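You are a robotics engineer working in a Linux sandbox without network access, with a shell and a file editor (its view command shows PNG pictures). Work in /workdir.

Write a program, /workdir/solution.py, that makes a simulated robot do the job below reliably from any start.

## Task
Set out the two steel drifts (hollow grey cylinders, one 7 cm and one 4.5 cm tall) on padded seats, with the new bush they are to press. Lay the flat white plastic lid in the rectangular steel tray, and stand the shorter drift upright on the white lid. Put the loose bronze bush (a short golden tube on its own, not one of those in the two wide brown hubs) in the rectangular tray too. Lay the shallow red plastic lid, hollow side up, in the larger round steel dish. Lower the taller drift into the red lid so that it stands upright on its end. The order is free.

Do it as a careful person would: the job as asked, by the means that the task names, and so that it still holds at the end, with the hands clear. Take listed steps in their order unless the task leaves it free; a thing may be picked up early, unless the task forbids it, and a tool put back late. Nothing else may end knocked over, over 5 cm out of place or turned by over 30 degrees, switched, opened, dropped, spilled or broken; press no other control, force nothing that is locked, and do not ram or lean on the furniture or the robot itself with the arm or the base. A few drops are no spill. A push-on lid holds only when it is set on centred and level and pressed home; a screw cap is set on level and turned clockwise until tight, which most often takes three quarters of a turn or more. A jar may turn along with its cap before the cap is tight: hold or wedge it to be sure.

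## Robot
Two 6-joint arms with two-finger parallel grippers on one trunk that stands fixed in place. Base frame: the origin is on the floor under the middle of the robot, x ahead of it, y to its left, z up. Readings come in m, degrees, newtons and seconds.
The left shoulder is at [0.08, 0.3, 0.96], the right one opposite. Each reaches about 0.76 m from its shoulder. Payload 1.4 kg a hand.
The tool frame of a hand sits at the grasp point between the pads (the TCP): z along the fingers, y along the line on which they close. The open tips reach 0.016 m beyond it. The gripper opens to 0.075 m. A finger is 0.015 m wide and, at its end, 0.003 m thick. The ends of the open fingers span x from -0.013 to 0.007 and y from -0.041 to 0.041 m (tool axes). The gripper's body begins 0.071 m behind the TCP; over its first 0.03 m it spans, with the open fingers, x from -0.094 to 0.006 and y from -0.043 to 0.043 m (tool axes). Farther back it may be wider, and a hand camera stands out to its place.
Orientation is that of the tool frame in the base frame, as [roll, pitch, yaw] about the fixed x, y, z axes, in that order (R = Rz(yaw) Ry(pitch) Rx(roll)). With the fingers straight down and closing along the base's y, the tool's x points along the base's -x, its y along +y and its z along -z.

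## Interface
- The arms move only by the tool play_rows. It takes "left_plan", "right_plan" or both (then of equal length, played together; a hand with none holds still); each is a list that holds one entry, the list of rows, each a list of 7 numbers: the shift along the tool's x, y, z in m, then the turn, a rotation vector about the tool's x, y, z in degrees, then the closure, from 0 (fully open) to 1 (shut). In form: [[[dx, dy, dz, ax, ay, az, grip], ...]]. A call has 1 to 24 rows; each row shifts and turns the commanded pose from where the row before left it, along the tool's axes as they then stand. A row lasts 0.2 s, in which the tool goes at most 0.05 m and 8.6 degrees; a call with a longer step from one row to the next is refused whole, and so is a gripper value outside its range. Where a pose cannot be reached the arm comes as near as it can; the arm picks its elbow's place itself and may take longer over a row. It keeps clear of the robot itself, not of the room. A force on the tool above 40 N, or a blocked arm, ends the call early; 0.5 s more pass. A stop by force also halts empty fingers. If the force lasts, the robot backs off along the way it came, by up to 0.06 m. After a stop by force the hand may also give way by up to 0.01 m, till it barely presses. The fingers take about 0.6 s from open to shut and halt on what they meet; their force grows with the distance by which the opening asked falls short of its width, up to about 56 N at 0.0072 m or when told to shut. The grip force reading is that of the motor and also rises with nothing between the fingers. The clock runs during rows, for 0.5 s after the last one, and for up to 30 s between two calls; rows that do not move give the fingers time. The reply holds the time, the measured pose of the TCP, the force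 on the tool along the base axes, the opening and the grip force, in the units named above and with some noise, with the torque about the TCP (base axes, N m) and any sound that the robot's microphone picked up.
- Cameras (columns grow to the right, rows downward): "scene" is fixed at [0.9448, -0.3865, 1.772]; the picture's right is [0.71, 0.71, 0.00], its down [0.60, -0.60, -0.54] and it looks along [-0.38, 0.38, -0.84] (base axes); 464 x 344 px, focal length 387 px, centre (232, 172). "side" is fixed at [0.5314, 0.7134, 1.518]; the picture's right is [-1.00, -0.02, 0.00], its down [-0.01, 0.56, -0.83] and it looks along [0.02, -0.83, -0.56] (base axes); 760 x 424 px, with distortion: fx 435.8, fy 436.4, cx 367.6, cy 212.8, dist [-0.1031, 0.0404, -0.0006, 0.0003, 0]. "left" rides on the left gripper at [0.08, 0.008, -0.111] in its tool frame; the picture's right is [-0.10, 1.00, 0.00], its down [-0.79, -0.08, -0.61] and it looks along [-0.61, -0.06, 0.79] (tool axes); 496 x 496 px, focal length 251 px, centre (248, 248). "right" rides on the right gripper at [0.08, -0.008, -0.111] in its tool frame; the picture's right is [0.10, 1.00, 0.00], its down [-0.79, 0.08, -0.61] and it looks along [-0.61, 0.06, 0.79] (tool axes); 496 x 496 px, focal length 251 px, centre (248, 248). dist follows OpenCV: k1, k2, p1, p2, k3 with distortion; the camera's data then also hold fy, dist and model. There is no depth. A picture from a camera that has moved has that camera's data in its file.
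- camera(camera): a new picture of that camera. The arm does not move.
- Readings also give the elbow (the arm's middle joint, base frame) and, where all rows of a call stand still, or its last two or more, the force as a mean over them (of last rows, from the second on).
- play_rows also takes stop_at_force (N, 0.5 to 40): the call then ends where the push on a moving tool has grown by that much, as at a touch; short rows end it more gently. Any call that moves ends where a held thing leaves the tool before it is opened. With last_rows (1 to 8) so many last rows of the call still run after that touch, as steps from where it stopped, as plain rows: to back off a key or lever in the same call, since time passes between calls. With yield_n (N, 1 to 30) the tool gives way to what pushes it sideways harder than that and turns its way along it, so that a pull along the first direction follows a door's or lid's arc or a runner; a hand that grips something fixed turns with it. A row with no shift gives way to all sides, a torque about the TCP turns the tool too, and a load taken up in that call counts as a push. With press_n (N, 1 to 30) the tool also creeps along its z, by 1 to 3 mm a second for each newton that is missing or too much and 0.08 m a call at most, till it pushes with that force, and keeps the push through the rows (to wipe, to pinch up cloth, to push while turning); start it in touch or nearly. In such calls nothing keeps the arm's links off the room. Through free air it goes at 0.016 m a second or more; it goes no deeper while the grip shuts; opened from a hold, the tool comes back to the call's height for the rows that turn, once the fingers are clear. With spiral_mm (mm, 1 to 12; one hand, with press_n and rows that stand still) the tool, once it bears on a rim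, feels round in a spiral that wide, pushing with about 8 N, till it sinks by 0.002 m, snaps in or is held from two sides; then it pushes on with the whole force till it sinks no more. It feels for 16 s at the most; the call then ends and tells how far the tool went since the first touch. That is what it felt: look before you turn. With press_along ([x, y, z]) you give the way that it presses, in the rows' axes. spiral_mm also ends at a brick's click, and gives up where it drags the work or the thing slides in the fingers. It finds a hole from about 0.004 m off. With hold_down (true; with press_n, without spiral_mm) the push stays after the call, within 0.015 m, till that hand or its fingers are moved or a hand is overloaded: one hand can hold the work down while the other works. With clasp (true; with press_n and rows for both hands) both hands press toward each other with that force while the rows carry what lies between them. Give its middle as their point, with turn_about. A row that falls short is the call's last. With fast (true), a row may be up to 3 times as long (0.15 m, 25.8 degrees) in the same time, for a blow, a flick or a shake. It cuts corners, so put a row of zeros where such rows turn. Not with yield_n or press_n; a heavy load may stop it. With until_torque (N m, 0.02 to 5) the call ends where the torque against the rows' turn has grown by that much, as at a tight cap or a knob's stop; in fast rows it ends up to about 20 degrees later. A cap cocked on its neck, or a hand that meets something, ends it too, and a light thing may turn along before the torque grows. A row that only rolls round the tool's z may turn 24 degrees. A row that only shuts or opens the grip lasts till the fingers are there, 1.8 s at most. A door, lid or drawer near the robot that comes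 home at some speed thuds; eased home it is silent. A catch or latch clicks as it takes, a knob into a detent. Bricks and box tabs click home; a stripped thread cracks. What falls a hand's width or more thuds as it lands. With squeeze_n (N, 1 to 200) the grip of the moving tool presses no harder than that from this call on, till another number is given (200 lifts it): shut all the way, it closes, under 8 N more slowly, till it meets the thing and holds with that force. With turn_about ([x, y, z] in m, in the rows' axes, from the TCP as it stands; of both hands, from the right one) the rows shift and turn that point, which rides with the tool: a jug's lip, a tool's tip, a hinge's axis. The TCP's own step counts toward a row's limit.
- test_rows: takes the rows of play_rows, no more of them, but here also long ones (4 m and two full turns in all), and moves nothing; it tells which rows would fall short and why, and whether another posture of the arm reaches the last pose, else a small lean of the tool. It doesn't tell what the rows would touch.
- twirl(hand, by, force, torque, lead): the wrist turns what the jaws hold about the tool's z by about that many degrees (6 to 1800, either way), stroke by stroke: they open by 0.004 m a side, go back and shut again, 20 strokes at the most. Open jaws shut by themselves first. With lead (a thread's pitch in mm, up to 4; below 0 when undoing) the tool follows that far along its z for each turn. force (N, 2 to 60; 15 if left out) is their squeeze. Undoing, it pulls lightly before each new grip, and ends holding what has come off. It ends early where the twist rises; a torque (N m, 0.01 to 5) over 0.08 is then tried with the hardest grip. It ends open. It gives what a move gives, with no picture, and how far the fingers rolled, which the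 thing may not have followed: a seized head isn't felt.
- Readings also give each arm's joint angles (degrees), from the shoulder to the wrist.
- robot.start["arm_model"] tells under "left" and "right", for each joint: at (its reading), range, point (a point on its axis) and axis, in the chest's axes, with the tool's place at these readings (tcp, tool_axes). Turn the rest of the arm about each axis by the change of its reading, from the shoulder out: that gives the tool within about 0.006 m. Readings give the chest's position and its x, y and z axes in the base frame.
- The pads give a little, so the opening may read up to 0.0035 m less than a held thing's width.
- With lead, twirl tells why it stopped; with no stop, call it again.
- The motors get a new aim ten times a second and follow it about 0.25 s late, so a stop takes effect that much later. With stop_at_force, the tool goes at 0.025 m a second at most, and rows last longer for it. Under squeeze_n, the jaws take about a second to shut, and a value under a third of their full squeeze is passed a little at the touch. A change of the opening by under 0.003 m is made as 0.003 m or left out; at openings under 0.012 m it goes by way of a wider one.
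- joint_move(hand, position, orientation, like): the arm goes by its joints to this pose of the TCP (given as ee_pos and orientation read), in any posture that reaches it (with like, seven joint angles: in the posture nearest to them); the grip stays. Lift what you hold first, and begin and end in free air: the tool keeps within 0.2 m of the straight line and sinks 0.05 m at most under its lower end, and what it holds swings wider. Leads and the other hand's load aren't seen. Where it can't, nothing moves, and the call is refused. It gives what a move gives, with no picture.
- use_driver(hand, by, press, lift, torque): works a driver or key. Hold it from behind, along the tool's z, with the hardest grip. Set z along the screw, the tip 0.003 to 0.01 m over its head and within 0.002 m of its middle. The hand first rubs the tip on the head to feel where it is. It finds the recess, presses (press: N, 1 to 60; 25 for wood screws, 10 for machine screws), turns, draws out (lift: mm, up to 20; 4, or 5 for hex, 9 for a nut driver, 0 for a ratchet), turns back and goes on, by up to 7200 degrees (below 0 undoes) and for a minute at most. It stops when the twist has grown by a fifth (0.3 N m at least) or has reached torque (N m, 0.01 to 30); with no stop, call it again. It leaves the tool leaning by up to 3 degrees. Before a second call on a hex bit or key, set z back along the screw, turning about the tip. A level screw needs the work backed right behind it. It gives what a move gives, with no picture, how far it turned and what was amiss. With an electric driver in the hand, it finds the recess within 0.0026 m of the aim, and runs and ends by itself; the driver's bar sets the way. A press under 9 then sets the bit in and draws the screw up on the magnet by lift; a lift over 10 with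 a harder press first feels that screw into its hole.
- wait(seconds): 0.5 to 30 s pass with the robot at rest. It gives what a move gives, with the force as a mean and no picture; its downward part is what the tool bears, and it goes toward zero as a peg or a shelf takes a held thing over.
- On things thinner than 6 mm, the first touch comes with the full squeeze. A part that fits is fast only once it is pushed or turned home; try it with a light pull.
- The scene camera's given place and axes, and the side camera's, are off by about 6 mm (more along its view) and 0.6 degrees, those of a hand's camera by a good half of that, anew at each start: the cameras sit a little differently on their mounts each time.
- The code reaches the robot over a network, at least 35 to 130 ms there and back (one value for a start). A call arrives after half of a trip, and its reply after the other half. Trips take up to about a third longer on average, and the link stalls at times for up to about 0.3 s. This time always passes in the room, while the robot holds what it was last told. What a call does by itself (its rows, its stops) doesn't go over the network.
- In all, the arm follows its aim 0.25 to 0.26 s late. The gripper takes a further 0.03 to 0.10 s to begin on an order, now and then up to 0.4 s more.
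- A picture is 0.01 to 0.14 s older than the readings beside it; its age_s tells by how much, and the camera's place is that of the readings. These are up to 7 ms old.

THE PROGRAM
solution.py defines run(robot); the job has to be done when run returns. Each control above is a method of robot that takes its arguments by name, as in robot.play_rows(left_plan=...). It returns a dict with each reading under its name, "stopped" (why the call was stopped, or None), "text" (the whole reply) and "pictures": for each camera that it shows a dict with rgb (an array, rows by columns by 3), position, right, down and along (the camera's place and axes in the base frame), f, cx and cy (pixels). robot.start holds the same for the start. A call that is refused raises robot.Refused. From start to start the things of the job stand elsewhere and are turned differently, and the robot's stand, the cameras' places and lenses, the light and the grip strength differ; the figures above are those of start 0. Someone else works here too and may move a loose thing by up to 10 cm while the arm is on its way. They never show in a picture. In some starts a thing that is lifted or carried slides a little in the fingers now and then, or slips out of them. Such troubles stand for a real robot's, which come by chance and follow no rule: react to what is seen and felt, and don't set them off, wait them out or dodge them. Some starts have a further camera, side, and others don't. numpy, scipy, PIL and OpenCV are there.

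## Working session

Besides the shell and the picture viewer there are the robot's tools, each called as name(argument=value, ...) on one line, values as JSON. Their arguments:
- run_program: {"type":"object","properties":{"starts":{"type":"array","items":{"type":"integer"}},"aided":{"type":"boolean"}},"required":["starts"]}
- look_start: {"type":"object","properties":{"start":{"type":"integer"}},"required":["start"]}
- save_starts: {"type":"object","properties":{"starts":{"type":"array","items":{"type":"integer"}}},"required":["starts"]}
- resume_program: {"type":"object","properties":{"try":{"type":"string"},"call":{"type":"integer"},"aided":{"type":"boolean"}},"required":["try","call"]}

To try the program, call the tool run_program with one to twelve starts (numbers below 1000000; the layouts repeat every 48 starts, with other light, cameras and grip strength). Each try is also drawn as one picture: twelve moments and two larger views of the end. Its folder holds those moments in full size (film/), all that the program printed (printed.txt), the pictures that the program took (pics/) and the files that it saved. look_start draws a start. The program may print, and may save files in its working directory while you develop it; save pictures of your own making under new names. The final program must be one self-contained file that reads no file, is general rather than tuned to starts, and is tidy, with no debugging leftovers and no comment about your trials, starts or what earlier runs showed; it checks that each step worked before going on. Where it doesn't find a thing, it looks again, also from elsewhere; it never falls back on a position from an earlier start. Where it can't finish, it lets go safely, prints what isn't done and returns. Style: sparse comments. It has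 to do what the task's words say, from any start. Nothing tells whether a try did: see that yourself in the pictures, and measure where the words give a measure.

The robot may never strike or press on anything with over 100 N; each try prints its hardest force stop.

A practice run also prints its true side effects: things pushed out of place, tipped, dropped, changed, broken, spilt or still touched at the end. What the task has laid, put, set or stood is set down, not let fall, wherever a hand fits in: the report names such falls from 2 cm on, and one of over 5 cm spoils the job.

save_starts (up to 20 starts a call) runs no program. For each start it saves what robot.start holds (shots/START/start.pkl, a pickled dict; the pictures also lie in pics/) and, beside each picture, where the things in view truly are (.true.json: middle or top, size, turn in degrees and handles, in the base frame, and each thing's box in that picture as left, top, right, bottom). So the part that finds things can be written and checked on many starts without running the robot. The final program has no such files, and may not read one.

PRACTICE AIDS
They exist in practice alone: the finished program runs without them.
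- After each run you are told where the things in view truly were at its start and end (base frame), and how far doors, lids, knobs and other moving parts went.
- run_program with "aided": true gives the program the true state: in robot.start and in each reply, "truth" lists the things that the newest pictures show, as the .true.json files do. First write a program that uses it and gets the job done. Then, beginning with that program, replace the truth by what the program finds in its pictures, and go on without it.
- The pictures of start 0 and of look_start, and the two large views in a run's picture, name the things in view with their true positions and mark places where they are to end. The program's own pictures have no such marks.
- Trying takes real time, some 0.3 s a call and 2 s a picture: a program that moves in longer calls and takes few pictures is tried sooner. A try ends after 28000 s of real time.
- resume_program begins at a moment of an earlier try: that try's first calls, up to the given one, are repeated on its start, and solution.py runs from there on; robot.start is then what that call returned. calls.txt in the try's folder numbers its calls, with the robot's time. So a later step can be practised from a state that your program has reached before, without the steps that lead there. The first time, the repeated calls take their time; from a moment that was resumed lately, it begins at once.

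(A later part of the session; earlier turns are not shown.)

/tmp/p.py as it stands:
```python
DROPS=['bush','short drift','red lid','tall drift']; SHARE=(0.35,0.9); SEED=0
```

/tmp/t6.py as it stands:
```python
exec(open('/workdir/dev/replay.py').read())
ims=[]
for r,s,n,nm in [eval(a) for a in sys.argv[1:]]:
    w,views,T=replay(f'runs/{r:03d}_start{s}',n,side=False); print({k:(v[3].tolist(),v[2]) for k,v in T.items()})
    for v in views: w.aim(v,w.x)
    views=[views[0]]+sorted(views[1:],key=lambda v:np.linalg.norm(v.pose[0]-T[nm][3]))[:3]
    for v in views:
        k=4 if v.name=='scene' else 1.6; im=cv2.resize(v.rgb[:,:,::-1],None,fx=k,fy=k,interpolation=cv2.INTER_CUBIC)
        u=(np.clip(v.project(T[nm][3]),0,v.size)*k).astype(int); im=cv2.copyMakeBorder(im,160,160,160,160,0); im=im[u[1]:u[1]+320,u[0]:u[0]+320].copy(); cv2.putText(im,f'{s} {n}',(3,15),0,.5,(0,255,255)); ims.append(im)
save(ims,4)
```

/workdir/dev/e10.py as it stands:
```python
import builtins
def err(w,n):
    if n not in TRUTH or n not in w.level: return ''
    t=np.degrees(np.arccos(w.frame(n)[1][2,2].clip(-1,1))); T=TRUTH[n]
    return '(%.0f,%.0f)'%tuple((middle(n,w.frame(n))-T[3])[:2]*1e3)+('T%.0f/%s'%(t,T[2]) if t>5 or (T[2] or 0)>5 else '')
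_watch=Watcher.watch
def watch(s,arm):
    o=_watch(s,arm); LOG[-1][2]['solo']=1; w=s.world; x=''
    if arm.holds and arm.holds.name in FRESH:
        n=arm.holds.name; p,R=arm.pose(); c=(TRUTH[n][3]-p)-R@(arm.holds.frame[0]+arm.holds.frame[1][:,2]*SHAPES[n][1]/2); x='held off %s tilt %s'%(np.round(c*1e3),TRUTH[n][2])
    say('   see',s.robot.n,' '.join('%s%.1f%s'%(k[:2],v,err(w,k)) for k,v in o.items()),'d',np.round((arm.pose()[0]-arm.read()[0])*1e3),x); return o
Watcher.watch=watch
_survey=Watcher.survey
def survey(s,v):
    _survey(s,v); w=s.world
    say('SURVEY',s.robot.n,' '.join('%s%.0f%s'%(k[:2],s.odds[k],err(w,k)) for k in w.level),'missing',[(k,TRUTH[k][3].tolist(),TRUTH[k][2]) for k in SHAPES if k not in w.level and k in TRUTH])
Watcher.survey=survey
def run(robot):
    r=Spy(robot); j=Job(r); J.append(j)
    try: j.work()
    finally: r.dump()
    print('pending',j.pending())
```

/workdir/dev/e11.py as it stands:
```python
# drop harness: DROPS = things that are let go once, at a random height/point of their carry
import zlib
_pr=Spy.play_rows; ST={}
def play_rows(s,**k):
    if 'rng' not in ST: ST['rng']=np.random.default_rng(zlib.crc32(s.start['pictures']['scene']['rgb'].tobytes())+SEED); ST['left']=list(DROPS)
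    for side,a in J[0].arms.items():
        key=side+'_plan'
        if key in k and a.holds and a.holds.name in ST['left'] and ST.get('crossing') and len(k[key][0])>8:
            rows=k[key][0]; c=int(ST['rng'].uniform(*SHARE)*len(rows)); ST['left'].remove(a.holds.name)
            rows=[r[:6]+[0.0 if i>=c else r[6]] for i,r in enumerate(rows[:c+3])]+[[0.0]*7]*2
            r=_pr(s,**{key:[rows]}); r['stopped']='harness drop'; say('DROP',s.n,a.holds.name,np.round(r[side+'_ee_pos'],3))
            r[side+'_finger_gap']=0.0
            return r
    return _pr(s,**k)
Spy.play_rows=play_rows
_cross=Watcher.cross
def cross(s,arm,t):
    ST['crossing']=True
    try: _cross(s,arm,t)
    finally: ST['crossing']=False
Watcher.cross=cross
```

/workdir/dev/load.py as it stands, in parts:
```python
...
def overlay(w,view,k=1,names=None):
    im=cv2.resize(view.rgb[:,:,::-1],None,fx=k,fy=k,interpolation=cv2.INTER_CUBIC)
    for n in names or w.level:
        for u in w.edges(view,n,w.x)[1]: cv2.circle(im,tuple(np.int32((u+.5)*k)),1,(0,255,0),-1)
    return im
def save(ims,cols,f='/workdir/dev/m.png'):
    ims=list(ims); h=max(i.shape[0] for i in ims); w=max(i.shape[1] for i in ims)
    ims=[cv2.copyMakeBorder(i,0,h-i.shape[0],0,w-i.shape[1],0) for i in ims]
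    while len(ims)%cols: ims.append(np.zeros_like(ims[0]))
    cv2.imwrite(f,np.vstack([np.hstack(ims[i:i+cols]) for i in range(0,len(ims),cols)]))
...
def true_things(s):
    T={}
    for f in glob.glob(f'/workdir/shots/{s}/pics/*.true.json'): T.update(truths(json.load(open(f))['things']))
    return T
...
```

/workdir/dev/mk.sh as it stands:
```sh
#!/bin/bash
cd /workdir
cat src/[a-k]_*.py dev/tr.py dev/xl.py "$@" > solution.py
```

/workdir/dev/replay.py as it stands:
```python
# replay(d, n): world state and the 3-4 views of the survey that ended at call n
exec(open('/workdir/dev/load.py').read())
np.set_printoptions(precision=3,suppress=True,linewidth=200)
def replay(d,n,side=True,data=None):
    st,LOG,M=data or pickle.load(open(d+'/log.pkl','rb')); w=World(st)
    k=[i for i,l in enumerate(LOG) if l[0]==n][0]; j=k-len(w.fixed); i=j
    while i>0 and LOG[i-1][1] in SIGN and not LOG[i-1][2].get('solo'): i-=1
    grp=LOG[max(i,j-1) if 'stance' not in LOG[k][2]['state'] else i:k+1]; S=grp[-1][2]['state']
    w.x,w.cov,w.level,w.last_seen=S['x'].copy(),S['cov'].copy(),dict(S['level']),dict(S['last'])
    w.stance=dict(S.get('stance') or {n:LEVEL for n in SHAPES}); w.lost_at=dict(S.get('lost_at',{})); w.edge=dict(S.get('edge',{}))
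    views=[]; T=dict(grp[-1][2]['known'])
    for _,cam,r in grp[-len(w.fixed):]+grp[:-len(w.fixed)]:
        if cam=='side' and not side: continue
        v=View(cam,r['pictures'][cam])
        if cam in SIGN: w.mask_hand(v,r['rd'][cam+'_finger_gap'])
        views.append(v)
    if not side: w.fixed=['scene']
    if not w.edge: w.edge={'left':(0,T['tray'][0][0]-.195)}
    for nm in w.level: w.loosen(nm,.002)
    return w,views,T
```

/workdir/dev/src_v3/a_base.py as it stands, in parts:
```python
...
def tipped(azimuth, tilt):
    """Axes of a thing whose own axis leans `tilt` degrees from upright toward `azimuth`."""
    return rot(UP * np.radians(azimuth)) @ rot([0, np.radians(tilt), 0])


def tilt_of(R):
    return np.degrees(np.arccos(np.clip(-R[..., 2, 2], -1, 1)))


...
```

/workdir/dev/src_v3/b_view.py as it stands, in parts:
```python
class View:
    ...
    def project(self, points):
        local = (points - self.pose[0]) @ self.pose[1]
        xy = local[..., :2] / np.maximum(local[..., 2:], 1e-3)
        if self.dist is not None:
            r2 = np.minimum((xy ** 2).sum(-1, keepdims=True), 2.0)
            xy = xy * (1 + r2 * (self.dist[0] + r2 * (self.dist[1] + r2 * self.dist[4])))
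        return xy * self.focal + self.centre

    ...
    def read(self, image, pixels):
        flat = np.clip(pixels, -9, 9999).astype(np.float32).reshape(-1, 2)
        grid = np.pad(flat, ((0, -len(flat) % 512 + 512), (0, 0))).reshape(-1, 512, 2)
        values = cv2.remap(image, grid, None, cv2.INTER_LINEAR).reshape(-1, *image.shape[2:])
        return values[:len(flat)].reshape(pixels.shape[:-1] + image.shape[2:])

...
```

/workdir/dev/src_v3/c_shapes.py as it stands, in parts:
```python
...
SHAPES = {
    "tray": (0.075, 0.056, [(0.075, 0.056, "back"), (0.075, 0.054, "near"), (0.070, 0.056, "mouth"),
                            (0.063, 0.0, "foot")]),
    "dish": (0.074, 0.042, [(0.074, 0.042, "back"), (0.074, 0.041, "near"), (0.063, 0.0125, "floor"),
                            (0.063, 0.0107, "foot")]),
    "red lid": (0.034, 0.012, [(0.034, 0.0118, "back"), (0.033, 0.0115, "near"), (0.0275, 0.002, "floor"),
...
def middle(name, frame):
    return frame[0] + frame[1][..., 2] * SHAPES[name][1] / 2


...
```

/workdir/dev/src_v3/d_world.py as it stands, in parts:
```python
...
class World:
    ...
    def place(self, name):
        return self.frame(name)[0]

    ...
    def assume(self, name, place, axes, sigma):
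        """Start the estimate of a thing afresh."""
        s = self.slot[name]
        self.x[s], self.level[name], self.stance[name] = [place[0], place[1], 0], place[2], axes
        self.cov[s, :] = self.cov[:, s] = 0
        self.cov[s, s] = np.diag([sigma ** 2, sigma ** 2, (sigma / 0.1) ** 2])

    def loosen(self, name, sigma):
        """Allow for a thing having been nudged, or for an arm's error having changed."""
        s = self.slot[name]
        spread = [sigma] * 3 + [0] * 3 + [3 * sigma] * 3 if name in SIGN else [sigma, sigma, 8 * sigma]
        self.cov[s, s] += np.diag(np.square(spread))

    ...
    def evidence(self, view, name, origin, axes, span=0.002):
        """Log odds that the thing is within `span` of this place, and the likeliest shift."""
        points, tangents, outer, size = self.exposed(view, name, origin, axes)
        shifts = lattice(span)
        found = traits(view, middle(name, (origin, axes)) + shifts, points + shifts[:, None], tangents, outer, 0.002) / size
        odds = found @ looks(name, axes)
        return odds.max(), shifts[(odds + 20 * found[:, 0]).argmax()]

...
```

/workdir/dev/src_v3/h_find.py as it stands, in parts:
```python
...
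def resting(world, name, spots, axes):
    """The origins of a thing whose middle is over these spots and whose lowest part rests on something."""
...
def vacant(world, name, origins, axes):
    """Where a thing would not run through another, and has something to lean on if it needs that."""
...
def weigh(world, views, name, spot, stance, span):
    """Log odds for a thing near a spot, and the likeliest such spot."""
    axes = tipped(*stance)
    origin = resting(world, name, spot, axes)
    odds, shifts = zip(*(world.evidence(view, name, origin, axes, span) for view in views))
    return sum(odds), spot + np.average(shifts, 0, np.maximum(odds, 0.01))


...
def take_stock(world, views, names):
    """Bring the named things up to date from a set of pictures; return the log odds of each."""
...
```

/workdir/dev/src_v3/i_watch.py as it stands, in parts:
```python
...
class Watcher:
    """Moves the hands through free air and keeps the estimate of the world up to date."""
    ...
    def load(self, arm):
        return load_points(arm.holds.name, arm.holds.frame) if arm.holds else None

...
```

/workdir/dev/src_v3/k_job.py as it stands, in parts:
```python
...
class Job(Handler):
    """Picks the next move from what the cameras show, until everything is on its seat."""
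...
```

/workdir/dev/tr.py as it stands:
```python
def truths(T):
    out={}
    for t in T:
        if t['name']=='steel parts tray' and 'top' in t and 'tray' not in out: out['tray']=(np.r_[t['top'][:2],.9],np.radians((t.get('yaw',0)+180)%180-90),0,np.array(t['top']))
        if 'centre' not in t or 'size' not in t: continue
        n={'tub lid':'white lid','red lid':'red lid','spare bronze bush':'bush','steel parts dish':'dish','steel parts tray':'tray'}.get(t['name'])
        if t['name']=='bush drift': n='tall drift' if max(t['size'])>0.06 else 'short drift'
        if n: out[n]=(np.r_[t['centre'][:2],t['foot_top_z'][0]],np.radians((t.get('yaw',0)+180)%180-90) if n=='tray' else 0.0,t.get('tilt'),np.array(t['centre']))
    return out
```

```bash
cd /workdir; cat dev/tmp/t6.py dev/tmp/t7.py dev/tmp/t11.py dev/tmp/t10.py dev/tmp/syn.py dev/tmp/t9.py; cat dev/summ.py
```

```text
exec(open('/workdir/dev/replay.py').read())
ims=[]
for s,n,nm in [eval(a) for a in sys.argv[2:]]:
    w,views,T=replay(f'runs/{sys.argv[1]}_start{s}',n,side=False)
    for v in views: w.aim(v,w.x)
    views=[views[0]]+sorted(views[1:],key=lambda v:np.linalg.norm(v.pose[0]-T[nm][3]))[:2]
    for v in views:
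        k=3 if v.name=='scene' else 1.5; im=cv2.resize(v.rgb[:,:,::-1],None,fx=k,fy=k,interpolation=cv2.INTER_CUBIC)
        u=(np.clip(v.project(T[nm][3]),0,v.size)*k).astype(int); im=cv2.copyMakeBorder(im,130,130,130,130,0); im=im[u[1]:u[1]+260,u[0]:u[0]+260].copy(); cv2.putText(im,f'{s} {n}',(3,15),0,.5,(0,255,255)); ims.append(im)
save(ims,6)
exec(open('/workdir/dev/replay.py').read())
import re
_s=search; F={}
def search(w,views,name):
    r=_s(w,views,name); F[name]=' '.join('%.0f:%s'%(f[0],f[2])+('*' if np.linalg.norm((f[1]-TT[name][3])[:2])<.014 else '') for f in w.finds[:4]).replace(', ',','); return r
for a in sys.argv[1:]:
    d=a.split(':')[0]; t=open(d+'/out.txt').read(); data=pickle.load(open(d+'/log.pkl','rb'))
    for m in re.finditer(r'(?:DROP \d+ (\w+ ?\w*) \[|STOP \d+ .*left the tool).*?SURVEY (\d+)',t,re.S):
        n=int(m[2])
        if ':' in a and str(n) not in a.split(':')[1:]: continue
        w,views,TT=replay(d,n,side=False,data=data); F.clear(); t0=time.time(); lost=list(w.lost_at)
        for p in w.lost_at.values():
            for o in w.level:
                if np.linalg.norm((w.place(o)-p)[:2])<.15: w.loosen(o,.008)
        odds=take_stock(w,views,list(SHAPES)); ref=np.median([(middle(k,w.frame(k))-TT[k][3])[:2] for k in w.level],0); s=''
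        for k in SHAPES:
            if k not in w.level: s+=' MISS-%s'%k[:2]; continue
            e=np.linalg.norm((middle(k,w.frame(k))-TT[k][3])[:2]-ref)*1e3; tl=np.degrees(np.arccos(w.frame(k)[1][2,2].clip(-1,1))); tt=TT[k][2] or 0
            if k=='bush': tt=min(tt,180-tt)
            bad=e>5 or abs(tl-tt)>10
            if bad or k in lost: s+=' %s%s(%.0f e%.0f t%.0f/%d)'%('BAD-'*int(bad),k[:2],odds[k],e,tl,tt)
        print(d[-2:],n,'%.0fs'%(time.time()-t0),s,{k[:2]:v for k,v in F.items()} if 'BAD' in s or 'MISS' in s else '',flush=True)
exec(open('/tmp/syn.py').read())
j=Job(Stub(st)); w=j.world; A=j.arms
def sim(maxn=6):
    out=[]
    for _ in range(maxn):
        if not j.pending(): return out,True
        o=j.next_move()
        if o.score<FEASIBLE: out.append('STUCK %.1f'%(o.score*1e3)); return out,False
        n=o.name; g=o.goals[0](o.arm,n)
        if n=='white lid': spot,ax=min(g.spots,key=first)[1],LEVEL; e=''
        else:
            held=in_tool(o.way.pose,w.frame(n))
            with w.without(n): s2,p=plan_set(o.arm,n,held,o.way.width,o.goals[0](o.arm,n))
            spot=placed(p,load_points(n,held)).mean(0); x,y,z=p[1]@held[1][:,2]; ax=LEVEL if abs(z)>.7 else tipped(np.degrees(np.arctan2(y,x)),90)
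            e='/psi%d t%d'%(round(tilt_of(held[1].T)),round(tilt_of(o.way.pose[1])))+(' ends' if o.way.width>2*SHAPES[n][0] else '')+(' g' if o.way.gap-o.way.width<.015 else '')
        w.assume(n,resting(w,n,spot,ax),ax,.0005); j.detours[n]+=o.goals[0] is not seat_goal
        out.append('%s%s %s %.1f%s'%(n[:2],o.arm.side[0].upper(),o.goals[0].__name__[:4],o.score*1e3,e))
    return out,False
if __name__=='__main__':
  for s in eval(sys.argv[1]):
    rng=np.random.default_rng(s); T=layout(s); t0=time.time(); j.detours.clear(); n=('short drift','tall drift')[s%2]; home=w.place(n)
    tr,di=w.place('tray'),w.place('dish')
    for k,p in (('white lid',tr+[.012,.027,0]),('bush',tr+[-.01,-.045,0]),('short drift',tr+[.01,.027,0]),('red lid',di),('tall drift',di)):
        if k!=n: w.assume(k,resting(w,k,p.copy(),LEVEL),LEVEL,.001)
    del w.level[n]
    while True:
        ax=tipped(rng.uniform(0,360),90); end=w.place(SEATS[n]); sp=home+(end-home)*rng.uniform(0,1)+rng.normal(size=3)*.025
        o=resting(w,n,sp,ax); pts=o+np.vstack([body_points(n),body_points(n)*[1,1,0]+[0,0,SHAPES[n][1]/2]])@ax.T
        if clearance(w,pts+.0015*UP)>0 and w.past_edge(sp)>.015 and (sys.argv[2]=='in')==(w.surface(sp,n)>BENCH): break
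    w.assume(n,o,ax,.001); F=(np.degrees(np.arctan2(-ax[1,2],-ax[0,2])))
    out,ok=sim()
    print('%2d'%s,'OK ' if ok else 'BAD',n[:2],tr[:2],np.round(sp[:2],2),'F%d'%F,' | '.join(out),'%.0fs'%(time.time()-t0),flush=True)
exec(open('/workdir/dev/load.py').read())
np.set_printoptions(precision=3,suppress=True,linewidth=200)
st=start(0); w=World(st); A={s:Arm(Stub(st),w,s) for s in SIGN}
def layout(s):
    T=true_things(s); w.level={}
    for n,t in T.items(): w.assume(n,t[0],rot(UP*t[1]),.0005)
    w.edge={'left':(0,T['tray'][0][0]-.195)}; return T
def br(p): return 'None' if p is None else '%s az%.0f t%.0f'%(np.round(p[0],3),np.degrees(np.arctan2(p[1][1,2],p[1][0,2])),tilt_of(p[1]))
exec(open('/tmp/syn.py').read())
j=Job(Stub(st)); w=j.world; A=j.arms
for s in eval(sys.argv[1]):
    T=layout(s); out=[]; t0=time.time(); j.detours.clear()
    for _ in range(9):
        if not j.pending(): break
        o=j.next_move()
        if o.score<FEASIBLE: out.append('STUCK %.1f'%(o.score*1e3)); break
        n=o.name; g=o.goals[0](o.arm,n)
        if n=='white lid': spot,ax=min(g.spots,key=first)[1],LEVEL; e=''
        else:
            held=in_tool(o.way.pose,w.frame(n))
            with w.without(n): s2,p=plan_set(o.arm,n,held,o.way.width,o.goals[0](o.arm,n))
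            spot=placed(p,load_points(n,held)).mean(0); ax=LEVEL; e='/%d'%round(tilt_of(o.way.pose[1]))+('g' if o.way.gap-o.way.width<GRIPS[n].take-.001 else '')
        w.assume(n,resting(w,n,spot,ax),ax,.0005); j.detours[n]+=o.goals[0] is not seat_goal
        out.append('%s%s%s %.1f%s'%(n[:2],o.arm.side[0].upper(),'' if o.goals[0] is seat_goal else '*',o.score*1e3,e))
    print('%2d'%s,T['tray'][0][:2],' | '.join(out),'%.0fs'%(time.time()-t0),flush=True)
import pickle, json, glob, numpy as np
ab={'bush drift45':'S','bush drift70':'T','red lid':'R','spare bronze bush':'B','steel parts dish':'D','steel parts tray':'Y','tub lid':'W'}
sizes={}
for s in range(60):
    d=pickle.load(open(f'shots/{s}/start.pkl','rb'))
    th={}
    for f in glob.glob(f'shots/{s}/pics/*.true.json'):
        for t in json.load(open(f))['things']:
            if 'centre' in t:
                n=t['name']
                if n=='bush drift': n+='%d'%round(t['size'][2]*1000)
                th[ab.get(n,n)]=t
                sizes.setdefault(n,set()).add((tuple(t.get('size',())),tuple(t.get('foot_top_z',())),t.get('tilt')))
    sc=d['pictures']['scene']
    print(s, 'side' in d['pictures'], np.round(sc['position'],2), sc['f'], 'dist' in sc, ' '.join(f"{n}:{t['centre'][0]:.3f},{t['centre'][1]:.3f}"+(f"/{t.get('yaw')}" if n in 'DY' else '') for n,t in sorted(th.items()) if n!='hex key'))
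for k,v in sizes.items(): print(k,v)cat: dev/tmp/t11.py: No such file or directory
```

```bash
cd /workdir; cp /tmp/t11.py dev/tmp/; cat dev/load.py; cat /tmp/t11.py; cat > /tmp/u1.py <<'E'
exec(open('/workdir/dev/replay.py').read())
st,LOG,M=pickle.load(open('runs/025_start35/log.pkl','rb'))
for m in M:
    if 174<=m[0]<=186: print(m[0],m[1],'cmd',m[2][0],'read',m[4][0],'t%.1f'%tilt_of(m[4][1]),m[6],m[7])
ims=[]
for n,c,r in LOG:
    if n in (180,182,188,190,199,200,194,196):
        ims.append(cv2.resize(r['pictures'][c]['rgb'][:,:,::-1],(400,400)).copy()); cv2.putText(ims[-1],f'{n} {c}',(3,15),0,.5,(0,255,255)); print(n,c,r['pictures'][c].get('age_s'))
save(ims,4)
E
rm -f dev/m.png; python3 /tmp/u1.py
```

```text
import glob,pickle,json,time,sys,os
for f in sorted(glob.glob('/workdir/src/*.py')): exec(compile(open(f).read(),f,'exec'))
exec(open('/workdir/dev/tr.py').read())
def overlay(w,view,k=1,names=None):
    im=cv2.resize(view.rgb[:,:,::-1],None,fx=k,fy=k,interpolation=cv2.INTER_CUBIC)
    for n in names or w.level:
        for u in w.edges(view,n,w.x)[1]: cv2.circle(im,tuple(np.int32((u+.5)*k)),1,(0,255,0),-1)
    return im
def save(ims,cols,f='/workdir/dev/m.png'):
    ims=list(ims); h=max(i.shape[0] for i in ims); w=max(i.shape[1] for i in ims)
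    ims=[cv2.copyMakeBorder(i,0,h-i.shape[0],0,w-i.shape[1],0) for i in ims]
    while len(ims)%cols: ims.append(np.zeros_like(ims[0]))
    cv2.imwrite(f,np.vstack([np.hstack(ims[i:i+cols]) for i in range(0,len(ims),cols)]))
def start(s): return pickle.load(open(f'/workdir/shots/{s}/start.pkl','rb'))
def true_things(s):
    T={}
    for f in glob.glob(f'/workdir/shots/{s}/pics/*.true.json'): T.update(truths(json.load(open(f))['things']))
    return T
class Stub:
    def __init__(s,st): s.start=st
exec(open('/workdir/dev/replay.py').read())
import re
for a in sys.argv[1:]:
    d=a.split(':')[0]; t=open(d+'/out.txt').read(); data=pickle.load(open(d+'/log.pkl','rb'))
    for m in re.finditer(r'(?:DROP \d+ (\w+ ?\w*) \[|STOP \d+ .*left the tool).*?SURVEY (\d+)',t,re.S):
        n=int(m[2])
        if ':' in a and str(n) not in a.split(':')[1:]: continue
        w,views,TT=replay(d,n,side=False,data=data); t0=time.time(); lost=list(w.lost_at)
        if not any('drift' in k for k in lost): continue
        for p in w.lost_at.values():
            for o in w.level:
                if np.linalg.norm((w.place(o)-p)[:2])<.15: w.loosen(o,.008)
        odds=take_stock(w,views,list(SHAPES)); ref=np.median([(middle(k,w.frame(k))-TT[k][3])[:2] for k in w.level],0); s=''
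        for k in SHAPES:
            if k not in w.level: s+=' MISS-%s'%k[:2]; continue
            e=np.linalg.norm((middle(k,w.frame(k))-TT[k][3])[:2]-ref)*1e3; tl=np.degrees(np.arccos(w.frame(k)[1][2,2].clip(-1,1))); tt=TT[k][2] or 0
            if k=='bush': tt=min(tt,180-tt)
            bad=e>5 or abs(tl-tt)>10
            if bad or 'drift' in k: s+=' %s%s(%.0f e%.0f t%.0f/%d)'%('BAD-'*int(bad),k[:2],odds[k],e,tl,tt)
            if 'drift' in k: s+=str([round(float(groove_depth(w,v,k)),2) for v in views if v.aligned])
        print(d[-2:],n,'%.0fs'%(time.time()-t0),s,flush=True)
174 left cmd [0.553 0.066 0.961] read [0.549 0.068 0.961] t54.8 [-4.9, 1.0, -0.1] 0.075
175 left cmd [0.553 0.068 0.957] read [0.551 0.068 0.962] t55.2 [-0.2, 0.2, 1.2] 0.075
176 left cmd [0.553 0.068 0.957] read [0.551 0.068 0.962] t55.3 [-0.4, -0.2, 3.2] 0.0315
177 left cmd [0.549 0.068 0.984] read [0.544 0.071 0.964] t52.5 [0.1, -0.9, -4.6] 0.0315
178 left cmd [0.556 0.066 1.001] read [0.544 0.071 0.966] t52.5 [-2.9, 1.7, -6.8] 0.0315
179 left cmd [0.56  0.061 1.014] read [0.548 0.067 0.978] t54.2 [0.8, 0.0, -5.4] 0.0315
181 left cmd [0.683 0.088 1.036] read [0.674 0.087 1.018] t57.0 [-7.8, 1.8, -5.0] 0.0315
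183 left cmd [0.679 0.084 1.035] read [0.679 0.084 1.035] t59.8 [-0.7, -0.3, 0.4] 0.0
184 left cmd [0.679 0.084 1.035] read [0.679 0.084 1.035] t59.7 [-0.3, -0.2, -0.3] 0.0
185 left cmd [0.679 0.084 1.035] read [0.679 0.084 1.035] t59.7 [2.4, -0.8, 1.1] 0.0201
180 left 0.11
182 left 0.124
188 left 0.11
190 left 0.119
196 right 0.133
199 scene 0.119
200 side 0.136
```

View /workdir/dev/m.png

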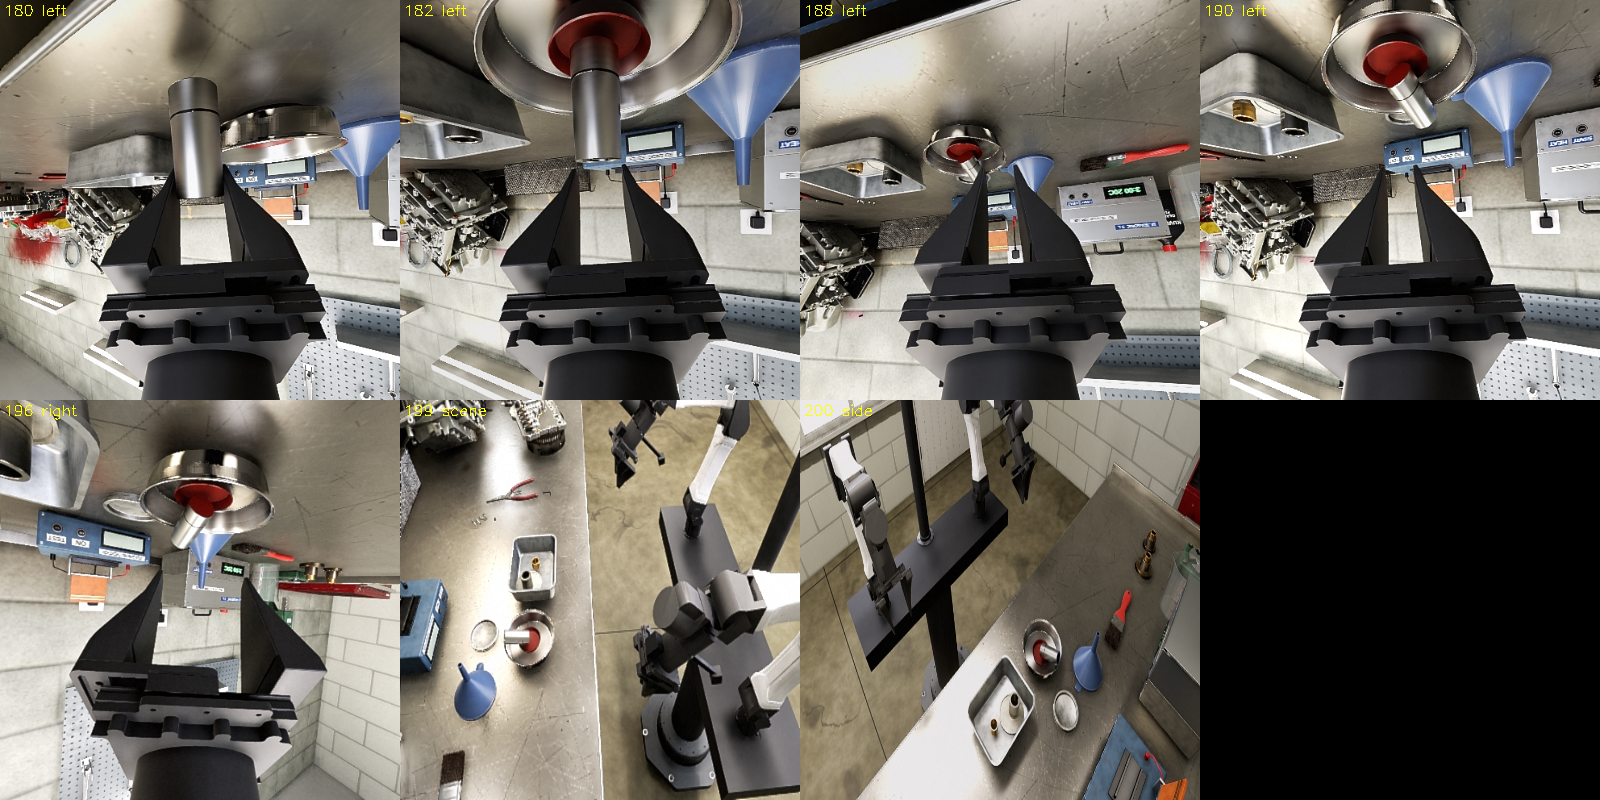

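```bash
cd /workdir
cat > /tmp/u2.py <<'E'
exec(open('/workdir/dev/replay.py').read())
data=pickle.load(open('runs/025_start35/log.pkl','rb'))
print([t for t in data[1][-1][2]['truth'] if t['name']=='bush drift'])
w,views,T=replay('runs/025_start35',200,side=False,data=data)
for p in w.lost_at.values():
    for o in w.level:
        if np.linalg.norm((w.place(o)-p)[:2])<.15: w.loosen(o,.008)
t0=time.time(); print(take_stock(w,views,list(SHAPES)),time.time()-t0); print([(round(f[0],1),np.round(f[1],3),f[2]) for f in w.finds[:6]])
n='tall drift'; ims=[]; off=(w.place('dish')-T['dish'][0])*[1,1,0]
best=max(((weigh(w,views,n,T[n][3]+off,(a,t),.006),a,t) for a in range(-20,30,4) for t in (62,66,69,72)),key=lambda b:b[0][0]); print(best)
ax=tipped(*best[1:]); o=resting(w,n,best[0][1],ax); print(o,middle(n,(o,ax)),vacant(w,n,o[None],ax))
print([ (v.name,v.aligned,np.round(w.evidence(v,n,o,ax)[0],1)) for v in views])
w.assume(n,o,ax,.002)
for v in views:
    k=4 if v.name=='scene' else 2.5; im=overlay(w,v,k,[n,'red lid']); u=(np.clip(v.project(T[n][3]),0,v.size)*k).astype(int); im=cv2.copyMakeBorder(im,160,160,160,160,0); ims.append(im[u[1]:u[1]+320,u[0]:u[0]+320].copy())
save(ims,5)
E
rm -f dev/m.png; OMP_NUM_THREADS=1 python3 /tmp/u2.py
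```

```text
[{'name': 'bush drift', 'centre': [0.702, -0.087, 0.931], 'size': [0.036, 0.036, 0.045], 'yaw': -57.0, 'tilt': 0, 'foot_top_z': [0.909, 0.954]}, {'name': 'bush drift', 'centre': [0.716, 0.092, 0.945], 'size': [0.032, 0.032, 0.07], 'yaw': 118.0, 'tilt': 69, 'foot_top_z': [0.911, 0.979]}]
Counter({'bush': np.float64(43.03959268998304), 'red lid': np.float64(19.597465743488616), 'short drift': np.float64(19.10333709439173), 'tray': np.float64(14.323208908619788), 'dish': np.float64(11.007780172262855), 'white lid': np.float64(5.519466936964003), 'tall drift': np.float64(1.8599640363330643)}) 17.728226900100708
[(np.float64(5.6), array([ 0.662, -0.049,  0.   ]), (0, 0)), (np.float64(-2.7), array([ 0.661, -0.047,  0.   ]), (0, 90)), (np.float64(-6.5), array([ 0.658, -0.037,  0.   ]), (30, 90)), (np.float64(-6.9), array([ 0.656, -0.03 ,  0.   ]), (0, 102)), (np.float64(-7.3), array([ 0.64 , -0.016,  0.   ]), (0, 90)), (np.float64(-7.8), array([ 0.656, -0.041,  0.   ]), (340, 102))]
((np.float64(13.31269603191647), array([0.717, 0.093, 0.945])), 8, 69)
[0.684 0.089 0.933] [0.717 0.093 0.945] [ True]
[('scene', True, np.float64(4.6)), ('left', np.True_, np.float64(-0.3)), ('left', np.True_, np.float64(3.4)), ('right', np.True_, np.float64(1.8)), ('right', np.True_, np.float64(2.6))]
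```

View /workdir/dev/m.png

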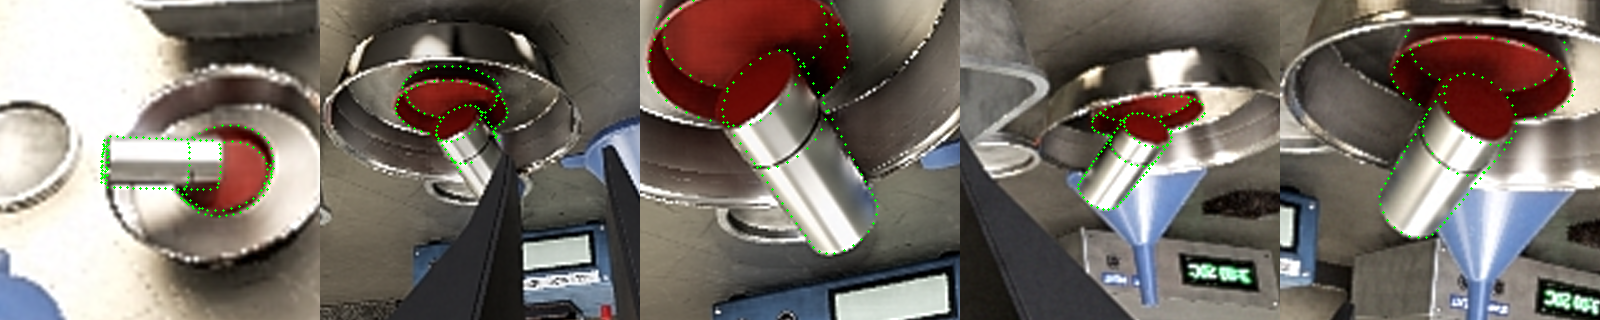

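```bash
cd /workdir; cat > /tmp/u3.py <<'E'
exec(open('/workdir/dev/load.py').read())
for s in range(48):
    T=true_things(s); print(s,'%.2f,%.2f/%.2f'%(*T['tray'][0][:2],T['dish'][0][1]),end=' | ')
E
python3 /tmp/u3.py
cat > dev/e12.py <<'E'
# with e11: a thing that the harness dropped is looked for once, then left alone
SKIP=set(); _sv=Watcher.survey
def survey(s,v):
    _sv(s,v)
    for n in set(DROPS)-set(ST.get('left',DROPS)): SKIP.add(n); s.world.lost_at.pop(n,None); s.world.level.pop(n,None)
Watcher.survey=survey
_al=Watcher.at_large; Watcher.at_large=lambda s:[n for n in _al(s) if n not in SKIP]
_pe=Job.pending; Job.pending=lambda s:[n for n in _pe(s) if n not in SKIP]
E
echo "DROPS=['short drift','tall drift']; SHARE=(0.75,1.0); SEED=1" > /tmp/p.py; dev/mk.sh dev/e10.py dev/e11.py dev/e12.py /tmp/p.py
```

```text
0 0.73,-0.18/0.04 | 1 0.73,-0.18/0.03 | 2 0.68,-0.13/0.09 | 3 0.68,-0.13/0.09 | 4 0.68,-0.13/0.09 | 5 0.68,-0.18/0.04 | 6 0.73,-0.13/0.09 | 7 0.58,-0.13/0.09 | 8 0.68,-0.03/0.20 | 9 0.73,-0.08/0.13 | 10 0.68,-0.13/0.09 | 11 0.68,-0.08/0.14 | 12 0.73,-0.13/0.09 | 13 0.73,-0.13/0.08 | 14 0.68,-0.13/0.08 | 15 0.68,-0.03/0.20 | 16 0.73,-0.18/0.04 | 17 0.73,-0.13/0.09 | 18 0.68,-0.13/0.09 | 19 0.73,-0.18/0.04 | 20 0.68,-0.18/0.05 | 21 0.73,-0.18/0.06 | 22 0.68,-0.13/0.07 | 23 0.68,-0.13/0.09 | 24 0.73,-0.08/0.14 | 25 0.73,-0.13/0.09 | 26 0.68,-0.13/0.07 | 27 0.73,-0.13/0.09 | 28 0.73,-0.18/0.04 | 29 0.68,-0.13/0.09 | 30 0.73,-0.08/0.12 | 31 0.73,-0.13/0.09 | 32 0.68,-0.13/0.16 | 33 0.68,-0.03/0.19 | 34 0.68,-0.13/0.11 | 35 0.68,-0.13/0.09 | 36 0.58,-0.13/0.09 | 37 0.68,-0.18/0.04 | 38 0.68,-0.13/0.09 | 39 0.68,-0.18/0.04 | 40 0.68,-0.08/0.21 | 41 0.73,-0.13/0.07 | 42 0.68,-0.13/0.09 | 43 0.68,-0.13/0.09 | 44 0.68,-0.13/0.10 | 45 0.73,-0.08/0.14 | 46 0.68,-0.03/0.21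 | 47 0.68,-0.13/0.09 | 
```

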